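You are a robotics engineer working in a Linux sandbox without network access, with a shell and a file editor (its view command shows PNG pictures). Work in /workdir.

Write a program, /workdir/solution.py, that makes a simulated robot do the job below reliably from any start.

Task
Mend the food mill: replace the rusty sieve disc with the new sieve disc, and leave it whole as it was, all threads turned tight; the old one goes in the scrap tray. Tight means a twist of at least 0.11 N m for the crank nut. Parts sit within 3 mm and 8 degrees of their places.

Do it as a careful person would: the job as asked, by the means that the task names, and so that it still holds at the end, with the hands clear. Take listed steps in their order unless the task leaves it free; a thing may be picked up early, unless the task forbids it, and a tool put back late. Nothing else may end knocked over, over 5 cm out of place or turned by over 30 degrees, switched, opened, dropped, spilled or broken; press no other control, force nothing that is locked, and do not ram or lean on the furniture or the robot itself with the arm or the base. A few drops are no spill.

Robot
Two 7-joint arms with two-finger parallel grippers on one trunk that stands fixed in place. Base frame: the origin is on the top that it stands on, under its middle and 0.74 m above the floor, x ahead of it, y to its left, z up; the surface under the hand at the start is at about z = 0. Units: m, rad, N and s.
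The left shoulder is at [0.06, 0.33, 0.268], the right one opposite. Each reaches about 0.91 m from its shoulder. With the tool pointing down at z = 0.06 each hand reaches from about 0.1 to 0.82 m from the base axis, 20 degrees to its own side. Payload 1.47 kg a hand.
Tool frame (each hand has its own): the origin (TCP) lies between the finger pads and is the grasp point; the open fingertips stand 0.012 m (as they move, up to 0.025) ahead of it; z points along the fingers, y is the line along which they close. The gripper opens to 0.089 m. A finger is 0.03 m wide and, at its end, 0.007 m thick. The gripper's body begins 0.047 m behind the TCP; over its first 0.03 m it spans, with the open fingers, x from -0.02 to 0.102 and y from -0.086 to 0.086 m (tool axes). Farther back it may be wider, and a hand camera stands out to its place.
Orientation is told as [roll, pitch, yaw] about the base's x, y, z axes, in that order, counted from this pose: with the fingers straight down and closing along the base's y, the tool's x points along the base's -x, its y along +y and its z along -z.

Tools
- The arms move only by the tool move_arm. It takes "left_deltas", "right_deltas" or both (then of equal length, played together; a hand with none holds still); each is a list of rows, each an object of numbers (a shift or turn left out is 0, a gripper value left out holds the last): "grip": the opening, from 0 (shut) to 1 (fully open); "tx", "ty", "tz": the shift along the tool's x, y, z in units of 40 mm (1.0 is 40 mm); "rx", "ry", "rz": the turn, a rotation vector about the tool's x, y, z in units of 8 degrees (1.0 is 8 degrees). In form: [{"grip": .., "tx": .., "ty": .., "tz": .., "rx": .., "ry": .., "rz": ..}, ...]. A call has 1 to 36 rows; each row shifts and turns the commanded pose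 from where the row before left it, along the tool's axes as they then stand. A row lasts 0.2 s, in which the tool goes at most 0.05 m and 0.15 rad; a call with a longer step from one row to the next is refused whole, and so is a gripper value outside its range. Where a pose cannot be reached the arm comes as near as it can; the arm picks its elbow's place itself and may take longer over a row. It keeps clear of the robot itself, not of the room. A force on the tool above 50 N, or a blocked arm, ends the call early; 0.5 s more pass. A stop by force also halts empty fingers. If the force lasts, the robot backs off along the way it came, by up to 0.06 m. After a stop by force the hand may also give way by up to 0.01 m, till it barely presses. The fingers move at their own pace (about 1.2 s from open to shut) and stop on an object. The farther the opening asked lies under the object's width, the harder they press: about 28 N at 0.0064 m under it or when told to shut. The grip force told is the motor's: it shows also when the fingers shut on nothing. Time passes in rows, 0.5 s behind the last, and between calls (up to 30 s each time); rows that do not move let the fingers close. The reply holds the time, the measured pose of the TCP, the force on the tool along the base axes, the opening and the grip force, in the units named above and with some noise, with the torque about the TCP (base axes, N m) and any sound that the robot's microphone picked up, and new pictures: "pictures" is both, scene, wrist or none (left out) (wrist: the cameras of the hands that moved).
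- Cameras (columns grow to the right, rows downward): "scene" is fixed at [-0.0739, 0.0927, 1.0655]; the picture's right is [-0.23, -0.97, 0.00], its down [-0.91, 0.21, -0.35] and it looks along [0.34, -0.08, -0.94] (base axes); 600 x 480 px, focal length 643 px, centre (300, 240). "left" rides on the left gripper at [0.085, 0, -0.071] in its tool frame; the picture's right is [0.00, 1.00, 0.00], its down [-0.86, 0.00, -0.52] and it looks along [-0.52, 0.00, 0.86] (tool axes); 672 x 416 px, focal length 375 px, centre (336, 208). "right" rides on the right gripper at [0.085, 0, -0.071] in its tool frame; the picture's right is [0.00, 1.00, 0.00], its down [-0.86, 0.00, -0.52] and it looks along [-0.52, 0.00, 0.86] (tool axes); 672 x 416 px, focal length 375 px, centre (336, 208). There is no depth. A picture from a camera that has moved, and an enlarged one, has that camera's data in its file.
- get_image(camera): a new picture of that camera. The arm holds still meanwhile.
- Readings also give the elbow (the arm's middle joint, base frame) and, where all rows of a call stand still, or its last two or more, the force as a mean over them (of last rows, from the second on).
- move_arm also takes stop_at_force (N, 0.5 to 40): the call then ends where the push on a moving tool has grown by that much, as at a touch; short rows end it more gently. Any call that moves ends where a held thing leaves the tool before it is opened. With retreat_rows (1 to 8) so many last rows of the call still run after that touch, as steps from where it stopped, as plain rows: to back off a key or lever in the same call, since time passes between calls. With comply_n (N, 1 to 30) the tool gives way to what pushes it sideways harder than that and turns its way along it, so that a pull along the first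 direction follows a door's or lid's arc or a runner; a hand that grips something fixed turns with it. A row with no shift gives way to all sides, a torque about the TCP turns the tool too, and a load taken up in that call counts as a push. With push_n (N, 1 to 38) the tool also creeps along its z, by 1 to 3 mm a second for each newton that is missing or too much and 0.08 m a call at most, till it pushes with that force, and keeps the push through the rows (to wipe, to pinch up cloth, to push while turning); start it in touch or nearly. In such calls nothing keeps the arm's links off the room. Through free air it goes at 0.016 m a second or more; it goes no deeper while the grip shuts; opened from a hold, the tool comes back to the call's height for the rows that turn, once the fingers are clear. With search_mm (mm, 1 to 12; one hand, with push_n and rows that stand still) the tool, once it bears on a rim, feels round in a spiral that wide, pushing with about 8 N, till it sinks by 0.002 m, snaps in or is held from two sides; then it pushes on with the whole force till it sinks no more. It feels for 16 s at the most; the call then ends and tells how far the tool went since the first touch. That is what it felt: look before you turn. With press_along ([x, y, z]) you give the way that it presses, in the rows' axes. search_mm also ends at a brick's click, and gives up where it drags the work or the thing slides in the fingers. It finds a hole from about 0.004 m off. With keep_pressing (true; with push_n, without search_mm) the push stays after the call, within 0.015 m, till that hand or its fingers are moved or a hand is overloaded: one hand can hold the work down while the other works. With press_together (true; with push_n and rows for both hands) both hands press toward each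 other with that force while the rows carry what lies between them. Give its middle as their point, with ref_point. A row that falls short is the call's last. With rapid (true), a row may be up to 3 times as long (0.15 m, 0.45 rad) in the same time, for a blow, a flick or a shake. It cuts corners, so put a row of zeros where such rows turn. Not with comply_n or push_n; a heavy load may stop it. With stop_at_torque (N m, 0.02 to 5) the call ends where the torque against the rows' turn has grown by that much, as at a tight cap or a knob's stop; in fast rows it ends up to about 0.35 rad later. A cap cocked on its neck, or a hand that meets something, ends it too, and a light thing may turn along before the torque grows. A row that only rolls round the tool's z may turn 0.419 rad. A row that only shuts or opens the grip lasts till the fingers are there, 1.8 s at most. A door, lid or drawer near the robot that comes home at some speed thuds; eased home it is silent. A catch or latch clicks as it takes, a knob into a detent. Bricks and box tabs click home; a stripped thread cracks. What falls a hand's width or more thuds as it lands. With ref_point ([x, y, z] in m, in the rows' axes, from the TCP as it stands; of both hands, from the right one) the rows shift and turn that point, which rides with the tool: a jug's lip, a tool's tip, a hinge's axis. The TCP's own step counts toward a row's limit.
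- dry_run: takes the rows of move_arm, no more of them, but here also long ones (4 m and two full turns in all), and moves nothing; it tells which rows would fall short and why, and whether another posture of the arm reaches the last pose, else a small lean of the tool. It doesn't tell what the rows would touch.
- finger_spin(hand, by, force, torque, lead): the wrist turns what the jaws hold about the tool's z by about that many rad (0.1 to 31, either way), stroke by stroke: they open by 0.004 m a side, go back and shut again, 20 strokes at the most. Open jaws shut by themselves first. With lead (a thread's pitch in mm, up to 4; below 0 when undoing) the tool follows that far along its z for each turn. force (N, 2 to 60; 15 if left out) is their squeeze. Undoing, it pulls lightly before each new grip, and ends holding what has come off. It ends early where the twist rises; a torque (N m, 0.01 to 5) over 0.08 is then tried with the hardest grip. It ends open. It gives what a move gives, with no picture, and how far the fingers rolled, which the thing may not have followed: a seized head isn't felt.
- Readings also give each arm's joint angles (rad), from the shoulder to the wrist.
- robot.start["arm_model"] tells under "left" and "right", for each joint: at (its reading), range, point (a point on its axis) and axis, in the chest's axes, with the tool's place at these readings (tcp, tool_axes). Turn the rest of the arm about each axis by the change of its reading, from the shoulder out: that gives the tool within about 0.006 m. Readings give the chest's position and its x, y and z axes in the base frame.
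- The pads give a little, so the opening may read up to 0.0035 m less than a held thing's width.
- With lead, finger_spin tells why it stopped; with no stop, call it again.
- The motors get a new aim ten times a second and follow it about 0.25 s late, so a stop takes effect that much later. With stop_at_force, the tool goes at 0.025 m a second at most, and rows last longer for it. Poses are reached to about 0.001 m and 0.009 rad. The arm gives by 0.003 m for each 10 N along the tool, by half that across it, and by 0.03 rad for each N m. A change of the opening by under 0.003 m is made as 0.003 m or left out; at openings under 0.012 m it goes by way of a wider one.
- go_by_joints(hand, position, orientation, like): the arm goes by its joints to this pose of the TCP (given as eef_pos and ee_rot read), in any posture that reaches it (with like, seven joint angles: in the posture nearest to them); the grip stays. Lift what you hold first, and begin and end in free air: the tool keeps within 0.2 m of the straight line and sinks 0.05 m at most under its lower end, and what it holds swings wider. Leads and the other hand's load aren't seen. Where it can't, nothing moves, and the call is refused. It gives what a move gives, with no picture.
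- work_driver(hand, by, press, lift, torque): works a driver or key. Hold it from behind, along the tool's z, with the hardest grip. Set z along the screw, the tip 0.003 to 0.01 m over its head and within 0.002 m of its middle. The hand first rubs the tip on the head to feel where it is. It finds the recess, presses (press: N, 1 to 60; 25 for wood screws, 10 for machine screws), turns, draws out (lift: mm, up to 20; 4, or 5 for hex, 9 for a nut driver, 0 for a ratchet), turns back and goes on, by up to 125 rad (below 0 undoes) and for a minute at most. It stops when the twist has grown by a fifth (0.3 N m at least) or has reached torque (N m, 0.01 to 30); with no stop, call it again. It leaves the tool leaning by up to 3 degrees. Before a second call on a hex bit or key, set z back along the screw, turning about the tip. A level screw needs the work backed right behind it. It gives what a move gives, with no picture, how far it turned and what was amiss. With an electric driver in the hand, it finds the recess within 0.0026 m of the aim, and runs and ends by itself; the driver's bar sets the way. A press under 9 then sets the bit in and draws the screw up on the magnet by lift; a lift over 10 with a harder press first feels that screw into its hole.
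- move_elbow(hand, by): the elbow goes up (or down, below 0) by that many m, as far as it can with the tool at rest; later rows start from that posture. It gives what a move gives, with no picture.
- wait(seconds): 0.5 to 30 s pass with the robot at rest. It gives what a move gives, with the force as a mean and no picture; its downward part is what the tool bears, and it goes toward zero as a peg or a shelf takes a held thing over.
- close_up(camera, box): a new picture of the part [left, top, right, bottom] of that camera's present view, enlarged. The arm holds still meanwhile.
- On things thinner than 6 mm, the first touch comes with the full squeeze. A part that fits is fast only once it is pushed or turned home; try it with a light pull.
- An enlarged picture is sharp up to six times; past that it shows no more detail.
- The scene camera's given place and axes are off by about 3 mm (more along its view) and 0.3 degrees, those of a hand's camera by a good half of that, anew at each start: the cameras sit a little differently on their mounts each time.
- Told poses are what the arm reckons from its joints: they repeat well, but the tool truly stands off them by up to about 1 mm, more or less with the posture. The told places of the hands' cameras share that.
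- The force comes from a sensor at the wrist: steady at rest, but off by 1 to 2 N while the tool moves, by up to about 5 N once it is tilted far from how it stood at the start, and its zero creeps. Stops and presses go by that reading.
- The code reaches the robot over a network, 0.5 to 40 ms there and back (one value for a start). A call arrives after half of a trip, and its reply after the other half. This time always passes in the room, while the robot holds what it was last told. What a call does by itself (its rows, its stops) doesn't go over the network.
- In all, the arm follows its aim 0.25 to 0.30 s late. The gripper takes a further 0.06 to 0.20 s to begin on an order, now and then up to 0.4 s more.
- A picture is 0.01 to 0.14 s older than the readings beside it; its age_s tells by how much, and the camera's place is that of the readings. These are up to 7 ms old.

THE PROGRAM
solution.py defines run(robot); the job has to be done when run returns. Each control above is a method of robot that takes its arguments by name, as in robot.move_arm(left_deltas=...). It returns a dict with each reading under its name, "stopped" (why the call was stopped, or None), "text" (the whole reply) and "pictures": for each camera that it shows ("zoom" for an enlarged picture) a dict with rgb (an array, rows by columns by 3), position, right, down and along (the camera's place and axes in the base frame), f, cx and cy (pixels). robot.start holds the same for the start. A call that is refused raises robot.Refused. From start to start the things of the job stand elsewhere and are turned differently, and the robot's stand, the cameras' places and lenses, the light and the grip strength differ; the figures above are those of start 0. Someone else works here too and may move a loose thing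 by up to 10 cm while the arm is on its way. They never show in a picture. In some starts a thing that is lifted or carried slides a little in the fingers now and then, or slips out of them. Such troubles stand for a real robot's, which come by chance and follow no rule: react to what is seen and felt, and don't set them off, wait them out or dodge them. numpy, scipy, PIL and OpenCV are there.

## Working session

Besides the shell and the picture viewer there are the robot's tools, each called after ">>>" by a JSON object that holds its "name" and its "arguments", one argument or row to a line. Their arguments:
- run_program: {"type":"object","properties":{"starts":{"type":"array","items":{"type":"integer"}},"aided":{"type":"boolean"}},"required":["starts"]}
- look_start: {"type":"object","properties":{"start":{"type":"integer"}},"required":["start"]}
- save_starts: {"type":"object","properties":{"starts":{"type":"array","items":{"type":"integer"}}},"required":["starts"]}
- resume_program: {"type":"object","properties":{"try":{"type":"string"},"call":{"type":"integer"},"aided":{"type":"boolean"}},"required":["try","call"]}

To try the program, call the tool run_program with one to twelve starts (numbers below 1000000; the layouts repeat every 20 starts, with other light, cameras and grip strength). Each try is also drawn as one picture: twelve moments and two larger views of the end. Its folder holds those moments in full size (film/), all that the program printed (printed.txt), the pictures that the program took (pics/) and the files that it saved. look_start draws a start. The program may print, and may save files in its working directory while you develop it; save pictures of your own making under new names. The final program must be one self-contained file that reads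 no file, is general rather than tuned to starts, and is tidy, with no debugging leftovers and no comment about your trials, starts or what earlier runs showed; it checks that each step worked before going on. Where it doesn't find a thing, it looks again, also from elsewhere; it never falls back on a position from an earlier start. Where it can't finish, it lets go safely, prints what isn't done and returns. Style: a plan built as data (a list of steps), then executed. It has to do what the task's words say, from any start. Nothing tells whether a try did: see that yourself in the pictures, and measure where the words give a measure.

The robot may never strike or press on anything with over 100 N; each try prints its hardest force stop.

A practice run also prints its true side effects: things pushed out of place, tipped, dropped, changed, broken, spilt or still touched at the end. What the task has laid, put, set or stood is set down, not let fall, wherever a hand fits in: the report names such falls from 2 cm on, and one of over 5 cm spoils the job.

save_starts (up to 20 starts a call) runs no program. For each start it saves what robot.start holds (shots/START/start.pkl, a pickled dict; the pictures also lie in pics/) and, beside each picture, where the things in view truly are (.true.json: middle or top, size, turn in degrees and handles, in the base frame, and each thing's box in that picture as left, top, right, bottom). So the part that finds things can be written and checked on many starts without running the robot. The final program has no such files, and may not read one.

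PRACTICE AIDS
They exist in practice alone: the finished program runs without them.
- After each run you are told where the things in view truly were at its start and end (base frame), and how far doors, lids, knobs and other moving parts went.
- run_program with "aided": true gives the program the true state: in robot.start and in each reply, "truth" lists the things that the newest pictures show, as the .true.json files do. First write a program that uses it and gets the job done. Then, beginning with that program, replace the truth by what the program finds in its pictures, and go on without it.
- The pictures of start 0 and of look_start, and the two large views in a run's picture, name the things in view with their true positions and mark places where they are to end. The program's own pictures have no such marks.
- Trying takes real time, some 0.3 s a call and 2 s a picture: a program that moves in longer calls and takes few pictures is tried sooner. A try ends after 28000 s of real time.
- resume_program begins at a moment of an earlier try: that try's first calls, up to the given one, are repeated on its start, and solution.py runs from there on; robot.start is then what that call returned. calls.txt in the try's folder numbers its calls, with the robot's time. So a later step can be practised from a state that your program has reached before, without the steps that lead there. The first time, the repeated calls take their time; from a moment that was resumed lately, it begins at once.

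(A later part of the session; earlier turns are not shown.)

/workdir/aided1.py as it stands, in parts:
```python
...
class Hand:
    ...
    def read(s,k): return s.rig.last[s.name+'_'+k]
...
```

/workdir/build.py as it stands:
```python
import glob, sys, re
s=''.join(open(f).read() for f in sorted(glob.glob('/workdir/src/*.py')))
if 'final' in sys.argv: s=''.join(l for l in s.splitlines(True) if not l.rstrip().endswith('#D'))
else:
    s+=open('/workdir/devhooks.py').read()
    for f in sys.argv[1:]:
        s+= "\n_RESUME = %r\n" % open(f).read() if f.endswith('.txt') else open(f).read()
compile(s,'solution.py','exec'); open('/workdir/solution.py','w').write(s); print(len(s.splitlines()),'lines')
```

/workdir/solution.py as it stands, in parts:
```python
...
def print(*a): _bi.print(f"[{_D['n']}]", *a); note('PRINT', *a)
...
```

```bash
cd /workdir && cat src/j_job.py src/k_plan.py
```

```text
# ---------------------------------------------------------------- the job

AIMS = [(0, 0), (1, 0), (-1, 0), (0, 1), (0, -1), (2, 0), (-2, 0)]      # in units of a part's play
TIGHT = 0.165           # the twist that the nut is turned to
DRAG = 0.07             # how far the crank turns along with it at the last
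BACKLASH = 0.055        # how far the crank turns on its square before the paddle follows


class Job(Handling):
    """The actions that the plan is made of. After trouble and recover, each can be begun again."""

    def over_tray_floor(self, hand):
        """The hand's pose with its part just over the tray's rim, and so that three sides of the tray are in view."""
        pose = self.placing(hand, self.lying[TRAY].p + TRAY_FLOOR * UP)
        return Pose(pose.p + 0.03 * UP - 0.025 * heading(pose.yaw), pose.R)

    def beside_tray(self, hand, target):
        """The nearest pose from which the held part can be brought in level to the target."""
        relief, options = self.relief(), []
        body = np.vstack([hull(0.04), hand.hold.apply(hand.part.shape.cloud[::10])]) @ target.R.T
        for offset in np.vstack([ring(radius, 0.0, 20) for radius in (0.14, 0.17, 0.2)]):
            pose = Pose(target.p + offset, target.R)
            way = [*np.linspace(target.p, pose.p, 4)[1:], *np.linspace(pose.p, pose.raised(0.12).p, 4)[1:]]
            crossing = sum(self.over_tray(point, -hand.part.radius) for point in np.linspace(hand.pose.p, pose.p, 12))
            crowding = relief.crowding(np.vstack([body + point for point in way]))
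            options.append((2 * apart(hand.pose.p, pose.p) + 0.7 * crossing + hand.strain(pose) + crowding, (pose, target), pose))
        return self.first_in_reach(hand, options, 4) or target

    def scrap(self, part):
        """Brings the part in low from the side, since it must not fall into the tray, and sets it down there."""
        if self.is_scrapped(part):
            return
        hand = self.fetch(part)
        for _ in range(5):
            hand.travel(self.beside_tray(hand, self.over_tray_floor(hand)))
            self.see_hold(hand, self.look(hand))
            target = self.over_tray_floor(hand)
            hand.go(Pose(at_height(hand.pose.p, target.p[2]), hand.pose.R))
            if not hand.slide(target, 5, slowly=0.001):
                raise Trouble(f'the {part.name} met something on its way to the tray')
            hand.play([STILL])
            view = self.look(hand)
            hold_seen = self.see_hold(hand, view)
            if self.track(hand, view, TRAY) < 0.03:
                break
        else:
            raise Trouble('the tray does not stay in its place')
        self.set_down(hand, self.lying[TRAY].p + TRAY_FLOOR * UP, hold_seen)
        if not self.is_scrapped(part):
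            raise Trouble(f'the {part.name} does not lie in the tray')

    # -------- putting a part on the post

    def seat_of(self, hand, part):
        """Where the held part has to come to lie."""
        if part is CRANK:
            paddle = self.pose_of(PADDLE)
            return Pose.at(at_height(paddle.p, part.seat_z), paddle.yaw + self.seats[CRANK].yaw - self.seats[PADDLE].yaw)
        if part is PADDLE:
            return self.mill @ self.seats[part]
        wrist = hand.side * 2.5 if part is NUT else hand.easy_roll - np.pi
        return Pose.at(at_height(self.mill.p, part.seat_z), hand.yaw_with_wrist(self.mill.p, wrist) + hand.hold.yaw)

    def bring(self, part):
        """Fetches the part, once all that goes under it is in, and holds it over the post; gives the hand and the seat."""
        for lower in STACK[:STACK.index(part)]:
            self.fit(lower)
        hand = self.fetch(part)
        for _ in range(5):
            if not part.is_held_true(hand.hold):
                break
            seat = self.seat_of(hand, part)
            hand.travel(Pose(at_height(seat.p, CLEAR_Z + 0.002), seat.R) @ hand.hold.inverse())
            view = self.look(hand)
            if not self.see_hold(hand, view):
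                break
            if self.track_mill(hand, view) < 0.008 and part.is_held_true(hand.hold):
                if part is CRANK:       # it may hide the paddle's square, and the blades look alike
                    before = self.fitted[PADDLE].yaw
                    seen = self.mill.inverse() @ self.see_in_place(hand, view, PADDLE)
                    self.fitted[PADDLE] = Pose.at(seen.p, before + wrap(seen.yaw - before, 2 * np.pi / len(BLADES)))
                return hand, self.seat_of(hand, part)
        raise Trouble(f'the {part.name} cannot be brought true over the post')

    def is_seated(self, part):
        return part in self.fitted and self.fitted[part].p[2] < part.seat_z + 0.005

    def fit(self, part):
        """Slides the part onto the post, trying next to the aim where it meets an edge."""
        if self.is_seated(part):
            return
        hand, seat = self.bring(part)
        if not any(self.enter(hand, part, Pose(seat.p + hand.pose.R @ [x, y, 0] * part.play, seat.R)) for x, y in AIMS):
            raise Trouble(f'the {part.name} does not go onto the post')
        if part is CRANK:       # turned to where it stood, with the paddle
            seat = Pose.at(seat.p, (self.mill @ self.seats[part]).yaw + DRAG)
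            held = hand.pose @ hand.hold
            turn = wrap(seat.yaw - held.yaw)
            hand.go(held.nudged(np.r_[np.zeros(5), turn + BACKLASH * np.sign(turn)], np.zeros(3)) @ hand.hold.inverse())
        hand.let_go()
        self.lose(part, seat)       # until it has been seen there
        hand.rise()
        view = self.look(hand)
        if self.track_mill(hand, view) > 0.015:
            raise Trouble('the mill has moved')
        self.put(part, Pose(at_height(self.mill.p, part.seat_z), seat.R))
        self.see_in_place(hand, view, part, loose=True)
        if not self.is_seated(part):
            raise Trouble(f'the {part.name} stands too high')
        if part is not CRANK:
            self.fitted[part] = Pose.at(part.seat_z * UP, self.fitted[part].yaw)

    def over_entry(self, hand, part, seat):
        """Brings the part to just above where it slides on; gives the hand's pose for the seated part."""
        home = seat @ hand.hold.inverse()
        start = home.raised(part.entry_z - part.seat_z + 0.004)
        if hand.pose.p[2] > start.p[2] + 0.004:
            hand.settle(Pose(at_height(start.p, hand.pose.p[2]), start.R), 0.0015)
            if hand.feel(start, 4, slowly=0.003):
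                raise Trouble(f'the {part.name} met something over the post')
        else:
            hand.go(Pose(at_height(hand.pose.p, start.p[2]), hand.pose.R))
        hand.settle(start, 0.4 * part.play)
        return home

    def enter(self, hand, part, seat):
        """One try at sliding the part down to that seat; tells whether it got there."""
        home = self.over_entry(hand, part, seat)
        depth = part.entry_z - part.seat_z
        note('enter', hand.pose.p, home.p)  #D
        if hand.feel(home.raised(depth - 0.007), 4, slowly=0.02, crawl=0.0015) and hand.pose.p[2] > home.p[2] + depth - 0.004:
            note('stalled', hand.pose.p[2] - home.p[2] - depth, hand.reading('force'))  #D
            return False
        lowest = max(home.p[2], PALM_Z + 0.002)
        hand.slide(Pose(at_height(home.p, lowest - 0.003 * (lowest == home.p[2])), home.R), 5, slowly=0.008)
        note('down', hand.pose.p[2] - lowest, hand.reading('force'))  #D
        if hand.pose.p[2] > home.p[2] + 0.019:      # from lower down it slides home when it is let go
            raise Trouble(f'the {part.name} sticks on the post')
        return True

    # -------- the nut

    def start_nut(self):
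        """Sets the nut on the post and turns it under a light push; a light pull shows whether its thread has taken."""
        hand, seat = self.bring(NUT)
        if not hand.feel(self.over_entry(hand, NUT, seat), 3, slowly=0.02, crawl=0.0015):
            raise Trouble('the nut did not meet the post')
        nut = hand.pose @ hand.hold
        note('nut on post', nut.p, hand.reading('force'))  #D
        angles = np.arange(0.135, hand.room_to_turn(-1), 0.135)
        hand.part = None
        self.lose(NUT, nut)         # until it is known to be fast
        hand.play(hand.rows_through([Pose.at(nut.p, nut.yaw - angle) @ hand.hold.inverse() for angle in angles]), push_n=4)
        nut = hand.pose @ hand.hold
        note('first stroke', nut.p, hand.reading('force'), hand.wrist)  #D
        fast = hand.tug()
        del self.lost[NUT]
        if not fast:
            hand.part = NUT
            raise Trouble('the thread does not take')
        self.fitted[NUT], self.free_turn = Pose(nut.p[2] * UP), self.free_turn - angles[-1]
        if hand.pose.tilt > 0.03 or apart(hand.pose.p, nut.p) > 0.0015:
            hand.play([grip_row(hand.opening + 0.012)])
            hand.settle(Pose.at(nut.p - NUT.true_holds[0].pose.p[2] * UP, hand.pose.yaw), 0.0008)
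            hand.shut_on(NUT, hand.gripped_width)

    def tighten(self):
        if self.working.opening > self.working.gripped_width + 0.005:
            self.start_nut()
        hand = self.working
        for _ in range(16):
            self.regrip_nut(hand, -1)
            fast = min(hand.room_to_turn(-1), max(0.0, self.free_turn - 2.3))
            slow = max(0.0, hand.room_to_turn(-1) - fast - 0.1)
            rows = roll_rows(-fast, 0.41, PITCH) + roll_rows(-slow, 0.13, PITCH)
            bears = hand.play(rows + [STILL], stop_at_torque=0.07 if slow else 0.12)
            self.nut_turned(-fast - slow)
            note('do', fast, slow, bears, hand.pose.p, hand.twist, hand.opening, hand.wrist)  #D
            if bears and self.snug(hand):
                hand.let_go()
                for _ in range(4): hand.play([STILL] * 2); note('rest twist', hand.twist)  #D
                return
        raise Trouble('the nut does not get tight')

    def snug(self, hand):
        """Turns on in small steps and reads the twist at rest; tells whether the nut is tight."""
        if hand.room_to_turn(-1) < 1.0:
            self.regrip_nut(hand, -1)
        twists = []
        while len(twists) < 26:
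            hand.play(([] if twists else [HOLD_DOWN]) + roll_rows(-0.044, 0.1) + [STILL] * 2)
            twists.append(hand.twist)
            note('snug', hand.twist, hand.opening, hand.reading('force'), hand.pose.p, np.degrees(hand.pose.yaw))  #D
            if twists[-1] >= TIGHT or min(twists[-8:]) >= 0.125 and len(twists) >= 8:
                return True
            if len(twists) >= 7 and max(twists[-7:]) < 0.04:
                break
        return False

    # -------- at the end, and after trouble

    def look_into_mill(self, hand, turn=0.0):
        hand.travel(hand.over(self.mill.p, 0.18, hand.easy_roll + turn), opening=0.06)
        view = self.look(hand)
        if self.track_mill(hand, view) > 0.015:
            raise Trouble('the mill has moved')
        return view

    def inspect(self):
        """Looks from two sides whether every part sits in its place."""
        hand = self.working
        views = [self.look_into_mill(hand, turn) for turn in (0.0, 1.5 if hand.easy_roll < np.pi else -1.5)]
        for part in reversed(STACK):
            seat = self.mill @ self.seats[part]
            pose = find_near(views, part, Pose(seat.p, self.pose_of(part).R), self.in_the_way(hand, but=part), loose=True)
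            compare(part.name, pose)  #D
            if pose is None or np.linalg.norm(pose.p - seat.p) > 0.004 or pose.tilt > 0.14:
                raise Trouble(f'the {part.name} does not sit in its place')
            self.fitted[part] = self.mill.inverse() @ pose

    def clear_hands(self):
        for hand in (self.left, self.right):
            hand.rest()

    def empty_hands(self):
        for hand in (self.left, self.right):
            if not hand.part and (hand.opening < 0.036 or hand.reading('finger_force') > 3):
                hand.let_go()
            hand.rise(by_feel=True)
            if hand.part:
                self.park(hand)

    def recover(self):
        """Empties the hands, finds what is lost, and stands every loose part upright on the open table."""
        self.empty_hands()
        for thing in list(self.lost):
            self.seek(thing)
        for part in sorted(set(self.lying) - {TRAY}, key=lambda part: (stands(self.lying[part]), part.radius)):
            self.lay_aside(part)
        if PADDLE in self.fitted and CRANK not in self.fitted:      # a knock may have turned it
            self.see_in_place(self.working, self.look_into_mill(self.working), PADDLE, loose=True)


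# ---------------------------------------------------------------- the plan

@dataclass
class Step:
    aim: str
    action: object
    arguments: tuple = ()
    tries: int = 20


PLAN = [
    Step('find the mill, the tray and the new disc', Job.survey, tries=2),
    Step('note how the mill is built', Job.study_mill),
    Step('undo the crank nut and lay it aside', Job.lay_aside, (NUT,)),
    Step('lift the crank off and lay it aside', Job.lay_aside, (CRANK,)),
    Step('lift the paddle out and lay it aside', Job.lay_aside, (PADDLE,)),
    Step('put the rusty disc in the scrap tray', Job.scrap, (OLD_DISC,)),
    Step('put the new disc in', Job.fit, (NEW_DISC,)),
    Step('put the paddle back', Job.fit, (PADDLE,)),
    Step('put the crank back', Job.fit, (CRANK,)),
    Step('start the crank nut on its thread', Job.start_nut),
    Step('turn the crank nut tight', Job.tighten),
    Step('check that the mill is whole', Job.inspect, tries=2),
    Step('take the hands clear', Job.clear_hands),
]
LAST_RESORT = [
    Step('set down what is held', Job.empty_hands, tries=3),
    Step('take the hands clear', Job.clear_hands, tries=1),
]


def carry_out(job, step):
    """Tries the step, recovering after each trouble; tells whether it is done."""
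    for attempt in range(step.tries):
        try:
            if attempt and step in PLAN:
                job.recover()
            note('=====', step.aim); snapshot(job, step, attempt)  #D
            step.action(job, *step.arguments)
            return True
        except Exception as trouble:
            print(f'{step.aim}: {trouble}')
            trace(trouble)  #D
            if isinstance(trouble, PartLost):
                job.lose(trouble.part, trouble.pose)
    return False


def run(robot):
    job = Job(robot)
    for number, step in enumerate(PLAN):
        if skip(job, number): continue  #D
        if not carry_out(job, step):
            for resort in LAST_RESORT:
                carry_out(job, resort)
            print('Not done: ' + '; '.join(rest.aim for rest in PLAN[number:]))
            return
    print('The mill is mended.')
```

```bash
cd /workdir && python3 build.py final && cp solution.py old/final_v3.py && awk 'length>140{print FILENAME": "FNR": "length}' solution.py; grep -n "#D\|note(\|log_\|compare(\|snapshot\|trace(\|open(\|truth\|pickle\|json" solution.py; python3 - <<'E'
import ast,re,collections
s=open('solution.py').read()
t=ast.parse(s)
names=set()
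for n in ast.walk(t):
    if isinstance(n,(ast.FunctionDef,ast.ClassDef)): names.add(n.name)
    if isinstance(n,ast.Name) and isinstance(n.ctx,ast.Store): names.add(n.id)
    if isinstance(n,ast.Attribute) and isinstance(n.ctx,ast.Store): names.add(n.attr)
    if isinstance(n,ast.alias): names.add(n.asname or n.name)
c=collections.Counter(re.findall(r'\w+',s))
print([n for n in names if c[n]<2])
# locals stored but never loaded
for f in ast.walk(t):
    if isinstance(f,ast.FunctionDef):
        st={n.id for n in ast.walk(f) if isinstance(n,ast.Name) and isinstance(n.ctx,ast.Store)}|{a.arg for a in f.args.args}
        ld={n.id for n in ast.walk(f) if isinstance(n,ast.Name) and isinstance(n.ctx,ast.Load)}
        u=st-ld-{'_','self'}
        if u: print(f.name,u)
E
python3 -c "import solution" ; python3 -m pyflakes solution.py 2>&1 | head; cat src/d_view.py src/e_find.py
```

```text
2234 lines
101:        return float(np.arccos(np.clip((np.trace(self.R.T @ other.R) - 1) / 2, -1, 1)))
['__matmul__']
python3.13: No module named pyflakes
# ---------------------------------------------------------------- pictures

COLOURS = {     # by the tint: the logarithms of red over green, of blue over green, and of green over the table's
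    'any': lambda r, b, g: np.isfinite(g),
    'red': lambda r, b, g: r > 0.5,
    'yellow': lambda r, b, g: (b < -0.4) & (r < 0.4),
    'rust': lambda r, b, g: (r > 0.12) & (r - b > 0.3),
    'grey': lambda r, b, g: (np.abs(r) < 0.2) & (r - b < 0.3),
    'black': lambda r, b, g: (np.abs(r) < 0.22) & (g < 0),
}
DOUBT_WEIGHT, PAINT = 0.6, 4.7


def finger_reach(opening):
    """How far the fingertips stand ahead of the TCP."""
    return float(np.interp(opening, [0, 0.02, 0.033, 0.05, 0.07, 0.089], [0.0246, 0.0256, 0.025, 0.0231, 0.019, 0.0126]))


def finger_boxes(opening):
    """Boxes, by two corners in the hand's frame, that enclose the fingers."""
    tip, inner = -finger_reach(opening) - 0.0015, opening / 2 - 0.0005
    boxes = [(0.0165, 0.0095, 0.0, 0.022), (0.0175, 0.016, 0.02, 0.045), (0.0185, 0.033, 0.04, 0.058), (0.0185, 0.06, 0.056, 0.075)]
    return [((-half, side * inner, tip + z0), (half, side * (inner + thick), tip + z1))
            for side in (1, -1) for half, thick, z0, z1 in boxes]


def sample(image, x, y, nearest=False):
    """The image's values at these columns and rows; zero outside."""
    count, width = x.size, 1024
    maps = np.full((2, count // width + 1, width), -9, np.float32)
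    maps.reshape(2, -1)[:, :count] = np.clip(x, -9, 9000).ravel(), np.clip(y, -9, 9000).ravel()
    values = cv2.remap(image, maps[0], maps[1], cv2.INTER_NEAREST if nearest else cv2.INTER_LINEAR)
    return values.reshape((-1,) + image.shape[2:])[:count].reshape(x.shape + image.shape[2:])


class View:
    """A picture with its camera. mount is the camera's true place in the frame of its told one."""

    def __init__(self, picture, hand_pose, opening, mount, palette=None):
        rgb = np.asarray(picture['rgb'], np.float32)
        axes = np.array([picture['right'], picture['down'], picture['along']], float).T
        self.told = Pose(np.array(picture['position'], float), Rotation.from_matrix(axes).as_matrix())
        self.camera, self.hand_pose = self.told @ mount, hand_pose
        self.f, self.centre = picture['f'], np.array([picture['cx'], picture['cy']]) - 0.5
        self.tone = cv2.GaussianBlur(np.log(rgb + 25), (0, 0), 0.8)
        red, green, blue = cv2.split(np.log(cv2.GaussianBlur(rgb, (0, 0), 1.2) + 10))
        self.tint = np.dstack([red - green, blue - green, green])
        self.free = np.ones(rgb.shape[:2], np.uint8)
        for box in finger_boxes(opening):
            self.blank(hand_pose, box)
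        self.free[:3] = self.free[-3:] = self.free[:, :3] = self.free[:, -3:] = 0
        grey, table = self.palette = palette or self.own_palette()
        self.table = np.linalg.norm(self.tint[..., :2] - table[:2], axis=-1) < 0.45 * np.linalg.norm(table[:2] - grey)
        self.tint -= np.r_[grey, table[2]].astype(np.float32)
        self._fields = {}

    def blank(self, frame, box):
        corners = self.project(frame.apply(lattice(*box, 1.0)))
        cv2.fillConvexPoly(self.free, cv2.convexHull(corners.astype(np.int32)), 0)

    def in_hand_frame(self):
        view = copy.copy(self)
        view.camera = self.hand_pose.inverse() @ self.camera
        return view

    def kept_to(self, ground, mill):
        """The view without the mill's handle and without all that is not on this ground: the floor, and tall things."""
        rows, columns = np.indices(self.free.shape)
        rays = np.dstack([columns - self.centre[0], rows - self.centre[1], np.full(rows.shape, self.f)]) @ self.camera.R.T
        view = copy.copy(self)
        view.free, view._fields = self.free * ground(self.camera.p + rays * self.camera.p[2] / np.maximum(-rays[..., 2:], 1.0)), {}
        view.blank(mill, HANDLE_BOX)
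        return view

    def silhouetting(self, part):
        """The view with all that is unlike the part painted over."""
        view = copy.copy(self)
        view.tone = self.tone + self.doubt(part)[..., None] * (PAINT - self.tone)
        view._fields = {(part, 0.0): self.doubt(part)}
        return view

    def without(self, others):
        """The view without the edges that the other (shape, pose) account for."""
        view, field = copy.copy(self), self.edge_field().copy()
        for shape, pose in others:
            points, tangents = self.edges(shape, pose, others)
            for a, b in zip(*(self.project(pose.apply(points + way * tangents)).round().astype(int) for way in (-0.003, 0.003))):
                cv2.line(field, a.tolist(), b.tolist(), (0, 0), 4)
        view._fields = {0.0: field}
        return view

    def project(self, points):
        local = self.camera.inverse().apply(points)
        return self.centre + self.f * local[..., :2] / np.maximum(local[..., 2:], 0.005)

    def pixel_size(self, point):
        return float(np.linalg.norm(point - self.camera.p)) / self.f

    def at(self, image, points):
        pixels = self.project(points)
        return sample(image, pixels[..., 0], pixels[..., 1], nearest=True)

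    def sees(self, points):
        return self.at(self.free, points) > 0

    def own_palette(self):
        """The tint of the fingers, which are grey, and the commonest other one: from high above the table, the table's."""
        grey = np.median(self.tint[cv2.erode(1 - self.free, np.ones((25, 25), np.uint8)) > 0][:, :2], axis=0)
        tints = self.tint[self.free > 0][::7]
        tints = tints[np.linalg.norm(tints[:, :2] - grey, axis=1) > 0.18]
        if len(tints) < 500:
            raise Trouble('the table is not in view')
        counts, r, b = np.histogram2d(*tints.T[:2], bins=24, range=[(-1.2, 1.2)] * 2)
        i, j = np.unravel_index(counts.argmax(), counts.shape)
        return grey, np.median(tints[np.linalg.norm(tints[:, :2] - (r[i] + 0.05, b[j] + 0.05), axis=1) < 0.15], axis=0)

    def shows_table(self, points):
        return self.at(self.free * self.table, points) > 0

    def open_to(self, points, others):
        """Which of the points are in view and not hidden by one of the other (shape, pose)."""
        keep = self.sees(points)
        for shape, pose in others:
            if keep.any():
                keep[keep] = ~shape.hides(pose, points[keep], self.camera.p)
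        return keep

    def shows(self, colour, points, others=()):
        """Of the points that can be seen, the share that has this colour."""
        if not COLOURS[colour](*self.at(self.tint, points).T).any():
            return 0.0
        tints = self.at(self.tint, points[self.open_to(points, others)])
        return float(COLOURS[colour](*tints.T).sum() / max(len(tints), 4))

    def edge_field(self, blur=0.0):
        """Per pixel, the edge's direction as a doubled angle, with a length of 0 to 1 for its clearness."""
        if blur not in self._fields:
            if blur:
                self._fields[blur] = cv2.GaussianBlur(self.edge_field(), (0, 0), blur) * float(np.hypot(1, blur / 1.5))
            else:
                gx, gy = (cv2.Sobel(self.tone, cv2.CV_32F, *order) / 8 for order in ((1, 0), (0, 1)))
                xx, yy, xy = (gx * gx).sum(2), (gy * gy).sum(2), (gx * gy).sum(2)
                weight = self.free / (xx + yy + 0.06 ** 2)
                self._fields[blur] = np.dstack([(xx - yy) * weight, 2 * xy * weight]).astype(np.float32)
        return self._fields[blur]

    def doubt(self, part, blur=0.0):
        """Per pixel, from 0 to 1: how unlike this part it looks."""
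        if (part, blur) not in self._fields:
            r, b, g = cv2.split(self.tint)
            if blur:
                doubt = cv2.GaussianBlur(self.doubt(part), (0, 0), blur)
            elif part.colour == 'black':
                without_glints = cv2.morphologyEx(g, cv2.MORPH_OPEN, cv2.getStructuringElement(cv2.MORPH_ELLIPSE, (13, 13)))
                lightness = np.interp(without_glints, (-0.3, 0.0), (0, 1)) + np.interp(g, (0.2, 0.5), (0, 1))
                doubt = np.clip(np.interp(r - b, (-0.2, -0.1, 0.04, 0.1), (1, 0, 0, 1)) + lightness, 0, 1)
            else:
                doubt = self.table | COLOURS['yellow'](r, b, g) & (g > 0.2)
            self._fields[part, blur] = (doubt * self.free).astype(np.float32)
        return self._fields[part, blur]

    def normals(self, points, tangents):
        pixels = self.project(points)
        along = self.project(points + 1e-4 * tangents) - pixels
        along /= np.linalg.norm(along, axis=-1, keepdims=True) + 1e-9
        return pixels, np.stack([-along[..., 1], along[..., 0]], -1)

    def edges(self, shape, pose, others=(), in_view=True):
        """The shape's edge points and tangents (own frame) that neither it nor the other (shape, pose) hide."""
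        points, tangents = shape.outline(pose, self.camera.p)
        keep = self.sees(pose.apply(points)) if in_view else np.ones(len(points), bool)
        for other, where in [(shape, pose), *others]:
            keep[keep] = ~other.hides(where, pose.apply(points[keep]), self.camera.p)
        return points[keep], tangents[keep]

    def agreement(self, points, tangents, shifts=np.zeros((1, 3)), blur=0.0):
        """For each shift, the sum of how well the picture's edges lie along the given ones (up to 1 each)."""
        _, n = self.normals(points, tangents)
        doubled = np.c_[n[:, 0] ** 2 - n[:, 1] ** 2, 2 * n[:, 0] * n[:, 1]].astype(np.float32).ravel()
        local = self.camera.inverse().apply(points).astype(np.float32)
        shifts = (shifts @ self.camera.R).astype(np.float32)
        sums = []
        for chunk in np.array_split(shifts, len(shifts) // 2000 + 1):
            x, y, z = (local[None, :, k] + chunk[:, None, k] for k in range(3))
            scale = np.float32(self.f) / np.maximum(z, np.float32(0.005))
            found = sample(self.edge_field(blur), x * scale + float(self.centre[0]), y * scale + float(self.centre[1]))
            sums.append(found.reshape(len(chunk), -1) @ doubled)
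        return np.concatenate(sums)

    def likelihoods(self, part, middles, turns, blur):
        """For many poses at once, given by the part's middle and a rotation matrix each: mean agreement less mean doubt."""
        def pixels(x, y):
            return float(self.f) * x + float(self.centre[0]), float(self.f) * y + float(self.centre[1])

        (directions, edges), inner = part.shape.aspects, (part.shape.filling[:20] - part.shape.middle).astype(np.float32)
        middles, turns = self.camera.inverse().apply(middles).astype(np.float32), (self.camera.R.T @ turns).astype(np.float32)
        means = []
        for chunk in np.array_split(np.arange(len(middles)), len(middles) // 2000 + 1):
            aspect = (-np.einsum('ni,nij->nj', middles[chunk], turns[chunk]) @ directions.T).argmax(axis=1)
            points, tangents = np.split(turns[chunk] @ edges[aspect].transpose(0, 2, 1), 2, axis=2)
            points += middles[chunk, :, None]
            x, y = (points[:, k] / np.maximum(points[:, 2], np.float32(0.005)) for k in (0, 1))
            dx, dy = tangents[:, 0] - x * tangents[:, 2], tangents[:, 1] - y * tangents[:, 2]
            found = sample(self.edge_field(blur), *pixels(x, y))
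            agreement = (found[..., 0] * (dy * dy - dx * dx) - found[..., 1] * 2 * dx * dy) / (dx * dx + dy * dy + 1e-6)
            points = turns[chunk] @ inner.T + middles[chunk, :, None]
            doubt = sample(self.doubt(part, blur), *pixels(*(points[:, k] / np.maximum(points[:, 2], np.float32(0.005)) for k in (0, 1))))
            means.append(agreement.mean(axis=1) - DOUBT_WEIGHT * doubt.mean(axis=1))
        return np.concatenate(means)

    def pull(self, points, tangents, reach):
        """Where the picture's edges within reach (pixels) pull these points to: targets, normals, weights."""
        pixels, normals = self.normals(points, tangents)
        offsets = np.arange(-round(2 * reach) - 2, round(2 * reach) + 3) / 2
        across = pixels[:, None] + offsets[None, :, None] * normals[:, None]
        side = np.c_[normals[:, 1], -normals[:, 0]][:, None]
        profile = sum(sample(self.tone, *np.moveaxis(across + k * side, -1, 0)) for k in (-2, -1, 0, 1, 2)) / 5
        slope = np.linalg.norm(profile[:, 2:] - profile[:, :-2], axis=2)
        before, middle, after = slope[:, :-2], slope[:, 1:-1], slope[:, 2:]
        merit = np.sqrt(middle) * ((middle >= before) & (middle > after)) * np.exp(-(offsets[2:-2] / reach) ** 2)
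        best = np.arange(len(pixels)), merit.argmax(axis=1)
        bend = np.minimum((before - 2 * middle + after)[best], -1e-6)
        offset = offsets[2:-2][best[1]] + np.clip(0.5 * (before - after)[best] / bend, -0.5, 0.5) / 2
        clearness = (merit[best] > 0) * middle[best] ** 2 / (middle[best] ** 2 + 0.05 ** 2)
        return pixels + offset[:, None] * normals, normals, np.sqrt(clearness / (1 + (2 * offset / reach) ** 2)) / 2

    def misfit(self, points, pull):
        targets, normals, weights = pull
        return ((self.project(points) - targets) * normals).sum(1) * weights


# ---------------------------------------------------------------- fitting shapes to pictures

FLAT = np.array([0.005, 0.005, 0, 0, 0, 0.1])       # slack of x, y, z and the turns for a thing that stands


def quality(views, shape, pose, others=()):
    """How well the pictures show the shape's edges, from 0 to 1; a shape that is mostly out of view counts less."""
    total, count = 0.0, 0
    for view in views:
        points, tangents = view.edges(shape, pose, others)
        total += view.agreement(pose.apply(points), tangents @ pose.R.T)[0]
        count += len(points)
    return float(total / max(count, 0.2 * len(shape.points), 16))


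def search(views, shape, guesses, span, others=()):
    """Slides each guessed pose over a grid (span: half its sides); gives the best place of each, best first."""
    span = np.array(span, float)
    pixel = min(view.pixel_size(guesses[0].apply(shape.middle)) for view in views)
    places = 40000 / len(guesses) if span.max() > 0.05 else 600
    step = max(1.6 * pixel, 2 * (np.prod(span[span > 0]) / places) ** (1 / np.count_nonzero(span)))
    shifts = np.stack(np.meshgrid(*[np.arange(-round(s / step), round(s / step) + 1) * step for s in span]), -1).reshape(-1, 3)
    found = []
    for pose in guesses:
        scores, count = 0.0, 1
        for view in views:
            points, tangents = view.edges(shape, pose, others, in_view=False)
            blur = round(step / view.pixel_size(pose.apply(shape.middle))) / 2
            scores = scores + view.agreement(pose.apply(points), tangents @ pose.R.T, shifts, blur)
            count += len(points)
        found.append((scores.max() / count, Pose(pose.p + shifts[scores.argmax()], pose.R)))
< truncated lines 267-301 >
...(other) > 0.3 for other in chosen):
            chosen.append(pose)

    def fit(guess):
        pose = refine(views, shape, guess, slack, others)
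        return quality(views, shape, pose, others), pose

    best = max(map(fit, chosen), key=lambda fit: fit[0])
    twin = max((fit(best[1] @ turn) for turn in shape.twins), key=lambda fit: fit[0], default=best)
    return twin if twin[0] > best[0] + 0.04 else best


def heights(place, depth):
    """Upright poses 2 mm apart, from depth under the place to depth over it."""
    return [Pose(point) for point in lattice(place - depth * UP, place + depth * UP, 0.0021)]


def calibrate(views, centre):
    """From views of the rim with the hand turned different ways: the camera's mount and the rim's centre."""
    def rim_for(state):
        for view in views:
            view.camera = view.told @ Pose(state[:3], turned(state[3:6]))
        return Pose(centre + np.r_[state[6:], 0])

    def misfit(state):
        rim = rim_for(state)
        return np.concatenate([view.misfit(rim.apply(points), pull) for view, points, pull in pulls])

    rims = [locate([view], RIM, heights(centre, 0.006), (0.008, 0.008, 0), (0.005, 0.005, 0.005, 0.01, 0.01, 0))[1] for view in views]
    state = np.zeros(8)
    for reach in (2, 3, 3, 2, 2, 1.5, 1.5):
        pulls = []
        for view, rim in zip(views, rims):
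            points, tangents = view.edges(RIM, rim)
            pulls.append((view, points, view.pull(rim.apply(points), tangents @ rim.R.T, reach)))
        state = gauss_newton(misfit, state, [0.003] * 3 + [0.004] * 3 + [0.01] * 2)
        rims = [rim_for(state)] * len(views)
    return Pose(state[:3], turned(state[3:6])), rims[0].p


# ---------------------------------------------------------------- finding the things

def find_rim(views, near, span, others=(), depth=0.0):
    """The foot of the mill's axis, within span of near; depth is the doubt about the camera's height."""
    score, pose = locate(views, RIM, heights(near, depth), (span, span, 0), (0.01, 0.01, depth, 0, 0, 0), others)
    note('rim', score, pose.p)  #D
    return at_height(pose.p, 0.0) if score > 0.5 else None


def find_handle(views, centre, others=()):
    """The yaw of the mill that stands at centre, from its red handle."""
    spine = np.linspace((-0.12, 0, 0.09), (-0.195, 0, 0.09), 16)
    guesses = [Pose.at(centre, yaw) for yaw in np.radians(np.arange(0, 360, 0.75))]
    guesses = [pose for pose in guesses if any(view.shows('red', pose.apply(spine), others) > 0.8 for view in views)]
    if not guesses:
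        return None
    pose = refine(views, HANDLE, max(guesses, key=lambda guess: quality(views, HANDLE, guess, others)), (0, 0, 0, 0, 0, 0.1), others)
    note('handle', quality(views, HANDLE, pose, others), np.degrees(pose.yaw))  #D
    return pose.yaw if quality(views, HANDLE, pose, others) > 0.5 else None


def blots(view, thing, near, span):
    """Places round near where something of about the thing's size lies on the bare table, likeliest first."""
    cell = 0.004
    steps = np.arange(-span - thing.radius - 0.03, span + thing.radius + 0.03, cell)
    grid = np.stack(np.meshgrid(near[0] + steps, near[1] + steps, [thing.shape.middle[2]]), -1)[:, :, 0]
    table = view.shows_table(grid).astype(np.float32)
    cover = view.sees(grid) - table
    reach = int((thing.radius + 0.022) / cell)
    radii = cell * np.hypot(*np.mgrid[-reach:reach + 1, -reach:reach + 1])
    inner, outer = radii < thing.radius, (radii > thing.radius + 0.006) & (radii < thing.radius + 0.022)
    fill, spill, bare = (cv2.filter2D(image, -1, kernel / kernel.sum(), borderType=cv2.BORDER_CONSTANT)
                         for image, kernel in ((cover, inner), (cover, outer), (table, outer)))
    score = cv2.GaussianBlur((fill - spill) / thing.fill, (0, 0), max(1.0, 0.2 * thing.radius / cell))
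    peaks = (score >= cv2.dilate(score, np.ones((9, 9)))) & (score > 0.25) & (bare > 0.25)
    peaks &= np.linalg.norm(grid[..., :2] - near[:2], axis=-1) < span
    for foot in ROBOT_FEET:
        peaks &= np.linalg.norm(grid[..., :2] - foot, axis=-1) > 0.09
    return grid[peaks][np.argsort(-score[peaks])][:5]


def yaws_of(thing, step=0.2):
    return np.linspace(0, thing.period, max(1, int(thing.period / step)), endpoint=False)


def about_middle(thing, middle, R):
    return Pose(middle - R @ thing.shape.middle, R)


def find_standing(view, thing, near, span, others=(), expected=None):
    """The quality and the pose of a thing that stands where it is expected, or on the table within span of near."""
    slack = FLAT * [1, 1, 1, 1, 1, thing.period > 0]
    fits = []
    if expected is not None:
        guesses = [expected.nudged(np.r_[np.zeros(5), yaw], thing.shape.middle) for yaw in ((-0.2, 0, 0.2) if thing.period else (0,))]
        fits.append(locate([view], thing.shape, guesses, (0.012, 0.012, 0), slack, others))
    if not fits or fits[0][0] < thing.least + 0.15:
        reach = max(0.012, 0.4 * thing.radius)
        for middle in blots(view, thing, near, span):
            guesses = [about_middle(thing, middle, turned(yaw * UP)) for yaw in yaws_of(thing)]
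            fits.append(locate([view], thing.shape, guesses, (reach, reach, 0), slack, others))
    note('standing', thing.name, [(round(s, 2), p.p.round(3), view.shows(thing.colour, p.apply(thing.patch), others)) for s, p in fits])  #D
    fits = [(score, pose) for score, pose in fits
            if score > thing.least and view.shows(thing.colour, pose.apply(thing.patch), others) > 0.45]
    return max(fits, key=lambda item: item[0], default=(0, None))


def find_near(views, part, expected, others=(), loose=False):
    """The part's pose at about the expected place, or None. A loose part may also be higher, lower or tipped."""
    slack = FLAT * [1, 1, 1, 1, 1, part.period > 0] + np.array([0, 0, 0.003, 0.03, 0.1, 0]) * loose
    pitches = (0, 0.12, 0.24, 0.36) if loose and part is CRANK else (expected.lean[1],)
    fits = []
    for turns in (np.arange(-2, 3) * 0.06, yaws_of(part, 0.1)) if part.period else ([0.0],):
        if not fits or fits[0][0] < part.least + 0.1:
            guesses = [Pose.at(expected.p, expected.yaw + turn, pitch) for pitch in pitches for turn in turns]
            fits.append(locate(views, part.shape, guesses, (0.006, 0.006, 0.004 * loose), slack, others))
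    score, pose = max(fits, key=lambda fit: fit[0])
    note('near', part.name, score, pose.p * 1e3, np.degrees(pose.yaw), np.degrees(pose.lean), len(fits))  #D
    return pose if score > part.least else None


def fit_held(views, part, hold):
    """The quality and the pose of a part in the hand's frame: as it last was, rolled between the pads, or slid."""
    pivot, twist = hold.inverse().apply(PADS), 0.04 if part.period else 0

    def guesses(start, axis, step, count):
        return [start.nudged(np.r_[0, 0, 0, k * step * axis], pivot) for k in range(-count, count + 1)]

    rolls = guesses(hold, hold.R[:, 2], 0.05, 7 if part.period else 0)
    best = locate(views, part.shape, rolls, (0.004, 0.0012, 0), (0.003, 0.0005, 0.0005, 0.01, 0.04, twist))
    for count in (5, 18):
        if count == 5 or best[0] < part.least + 0.1:
            swings = [pose for roll in rolls[1::2] or rolls for pose in guesses(roll, np.array([0, 1, 0]), 0.09, count)]
            slid = locate(views, part.shape, swings, (0.012, 0, 0.014), (0.003, 0.0005, 0.003, 0.01, 0.06, twist))
            note('held', part.name, best[0], best[1].p * 1e3, np.degrees(best[1].lean), np.degrees(best[1].yaw - hold.yaw), '|', slid[0], slid[1].p * 1e3, np.degrees(slid[1].lean), np.degrees(slid[1].yaw - hold.yaw))  #D
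            best = slid if slid[0] > best[0] + 0.04 + 0.1 * min(0.6, slid[1].angle_to(best[1])) else best
    return best


def find_held(view, part, hold):
    """The part's pose in the hand's frame, or None if it is not seen."""
    views = [view.in_hand_frame()]
    best = fit_held(views, part, hold)
    if part is NUT:
        overturned = fit_held(views, part, best[1] @ part.overturned)
        best = overturned if overturned[0] > best[0] + 0.03 else best
    return best[1] if best[0] > part.least else None


def coloured(views, part, points, mill, may_hide):
    """Those of the points at which the views show the part's colour, if the mill's bowl does not hide them."""
    def through_bowl(eye):
        crossings = [points + np.clip((z - points[:, 2:]) / (eye[2] - points[:, 2:]), 0, 1) * (eye - points) for z in (0.035, 0.06, RIM_Z)]
        inside = np.array([in_bowl(crossing - mill.p, 0.004) for crossing in crossings])
        return inside.any(axis=0) & ~(inside.all(axis=0) & in_bowl(points - mill.p, 0.004))

    hidden = np.array([through_bowl(view.camera.p) for view in views])
    seen = np.array([view.sees(points) for view in views]) & ~hidden
    shown = seen & [COLOURS[part.colour](*view.at(view.tint, points).T) & (view.at(view.doubt(part), points) < 0.6) for view in views]
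    return points[shown.sum(axis=0) >= np.maximum(2 - hidden.any(axis=0), seen.sum(axis=0) - may_hide)]


def unsteadiness(height):
    """How much it tells against a pose on the table that the part's middle is so high."""
    return 5 * np.maximum(0.0, height - 0.016)


def breed(views, part, anchors, on_table):
    """Tries the part in random attitudes with its colour at the anchors, and climbs from the best to a few good poses."""
    random, shape, count = np.random.default_rng(len(anchors)), part.shape, min(200000, 2000 * len(anchors))
    turns = Rotation.random(count, random_state=random).as_matrix()
    middles = random.choice(anchors, count) + random.uniform(-0.002, 0.002, (count, 3))
    middles += np.einsum('nij,nj->ni', turns, shape.middle - random.choice(part.patch, count))
    outermost = shape.cloud[ConvexHull(shape.cloud).vertices] - shape.middle
    outermost = outermost[spread_out(outermost, 64)].astype(np.float32)

    def scores(middles, turns, spread):
        if on_table:
            middles[:, 2] = -(turns[:, 2].astype(np.float32) @ outermost.T).min(axis=1)
        found = [view.likelihoods(part, middles, turns, round(spread / view.pixel_size(anchors[0])) / 2) for view in views]
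        return np.maximum(-0.1, found).mean(axis=0) - on_table * 0.5 * unsteadiness(middles[:, 2])

    order = np.argsort(-scores(middles, turns, min(0.008, 0.25 * part.radius)))
    middles, turns = middles[order], turns[order]
    for spread, count in ((0.005, 3000), (0.004, 1500), (0.003, 800), (0.002, 400), (0.0015, 250), (0.001, 150), (0.001, 100)):
        steps = random.normal(0, 0.6 * spread, (count, 24, 6)) * (np.arange(24) > 0)[:, None]
        middles = (middles[:count, None] + steps[:len(middles), :, :3]).reshape(-1, 3)
        turns = turned(steps[:len(turns), :, 3:].reshape(-1, 3) / (0.7 * part.radius)) @ np.repeat(turns[:count], 24, axis=0)
        found = scores(middles, turns, spread).reshape(-1, 24)
        order = (24 * np.arange(len(found)) + found.argmax(axis=1))[np.argsort(-found.max(axis=1))]
        middles, turns = middles[order], turns[order]
    poses, axes = [], [0, 1, 2] if part.period else [2]
    for middle, R in zip(middles, turns):
        pose = about_middle(part, middle, R)
        gaps = [np.linalg.norm(pose.p - other.p) + 0.02 * np.linalg.norm((R - other.R)[:, axes]) for other in poses]
        if len(poses) < 8 and all(gap > 0.006 for gap in gaps):
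            poses.append(pose)
    return poses


def evidence(views, part, pose, others):
    """Like quality, but the part has to be well in view and what it covers has to look like it; also the count of edges."""
    inner, sums = pose.apply(part.shape.filling[:120]), np.zeros(5)
    for view in views:
        points, tangents = view.edges(part.shape, pose, in_view=False)
        points, tangents = pose.apply(points), tangents @ pose.R.T
        single = np.unique(view.project(points) // (0.003 / view.pixel_size(pose.p)), axis=0, return_index=True)[1]
        shown = single[view.open_to(points[single], others)]
        doubts = view.at(view.doubt(part), inner[view.open_to(inner, others)])
        sums += view.agreement(points[shown], tangents[shown])[0], len(shown), len(single), doubts.sum(), len(doubts)
    agreement, shown, whole, doubt, covered = sums
    return agreement / max(shown, 0.45 * whole, 16) - DOUBT_WEIGHT * doubt / max(covered, 1), shown


def places_to_lie(part, near, span, mill):
    """Points that a fallen part may cover: those in the mill, and those on the table within span of near."""
    inside = lattice((-0.11, -0.11, 0.035), (0.11, 0.11, 0.14), 0.004)
    outside = at_height(near, 0.0) + lattice((-span, -span, 0.005), (span, span, min(0.06, 2 * part.radius)), 0.005)
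    return mill.p + inside[in_bowl(inside, 0.015)], outside[~in_bowl(outside - mill.p, 0.005)]


def find_fallen(views, part, near, span, mill, others, room, guesses):
    """The evidence to spare and the part's pose, however it lies in the mill or on the table within span of near.

    room gives the distance to the table's edge, along which dark gaps look much like parts.
    """
    guesses = list(guesses)
    cleared = [view.without(others) for view in views + [view.silhouetting(part) for view in views if part is NUT]]
    inside, outside = places_to_lie(part, near, span, mill)
    hunts = [(part, inside, False), (part, outside, True)]
    if part is CRANK:       # it may hang on the rim
        hunts.append((CRANK_HUB, mill.apply(np.vstack([ring(RIM_RADIUS - 0.005, RIM_Z + up, 120) for up in (0.008, 0.016)])), False))
    for marked, points, on_table in hunts:
        anchors = coloured(views, marked, points, mill, may_hide=not on_table or part is CRANK)
        note('anchors', len(anchors))  #D
        guesses += breed(cleared[-len(views):], marked, anchors, on_table) if len(anchors) else []

    def fit(guess):
        pose = refine(views, part.shape, guess, (0.003, 0.003, 0.002, 0.1, 0.1, 0.1), others)
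        cloud = pose.apply(part.shape.cloud)
        score, count = evidence(cleared, part, pose, others)
        if not in_bowl(cloud - mill.p, -0.004).any():
            middle = pose.apply(part.shape.middle)
            score -= unsteadiness(middle[2]) + 10 * max(0.0, cloud[:, 2].min() - 0.006) + 12 * max(0.0, 0.03 - room(middle))
        score -= 50 * max(0.0, -0.004 - cloud[:, 2].min()) + 0.06 * (pose.tilt > 2 and part not in (CRANK, NUT))
        if part is CRANK and pose.tilt < 0.6 and all(view.shows(part.colour, pose.apply(part.patch), others) < 0.45 for view in views):
            score -= 0.3
        note_fit(score, count, pose)  #D
        return (score - part.least_fallen) * count, score - part.least_fallen, pose

    fits = sorted(map(fit, guesses), key=lambda fit: -fit[0])
    fits += [fit(pose @ turn) for *_, pose in fits[:3] for turn in (Pose(), part.overturned)]
    _, spare, pose = max(fits, key=lambda fit: fit[0])
    note('fallen', part.name, note_fit(part.least_fallen))  #D
    return (spare, pose) if spare > 0 else (0, None)
```

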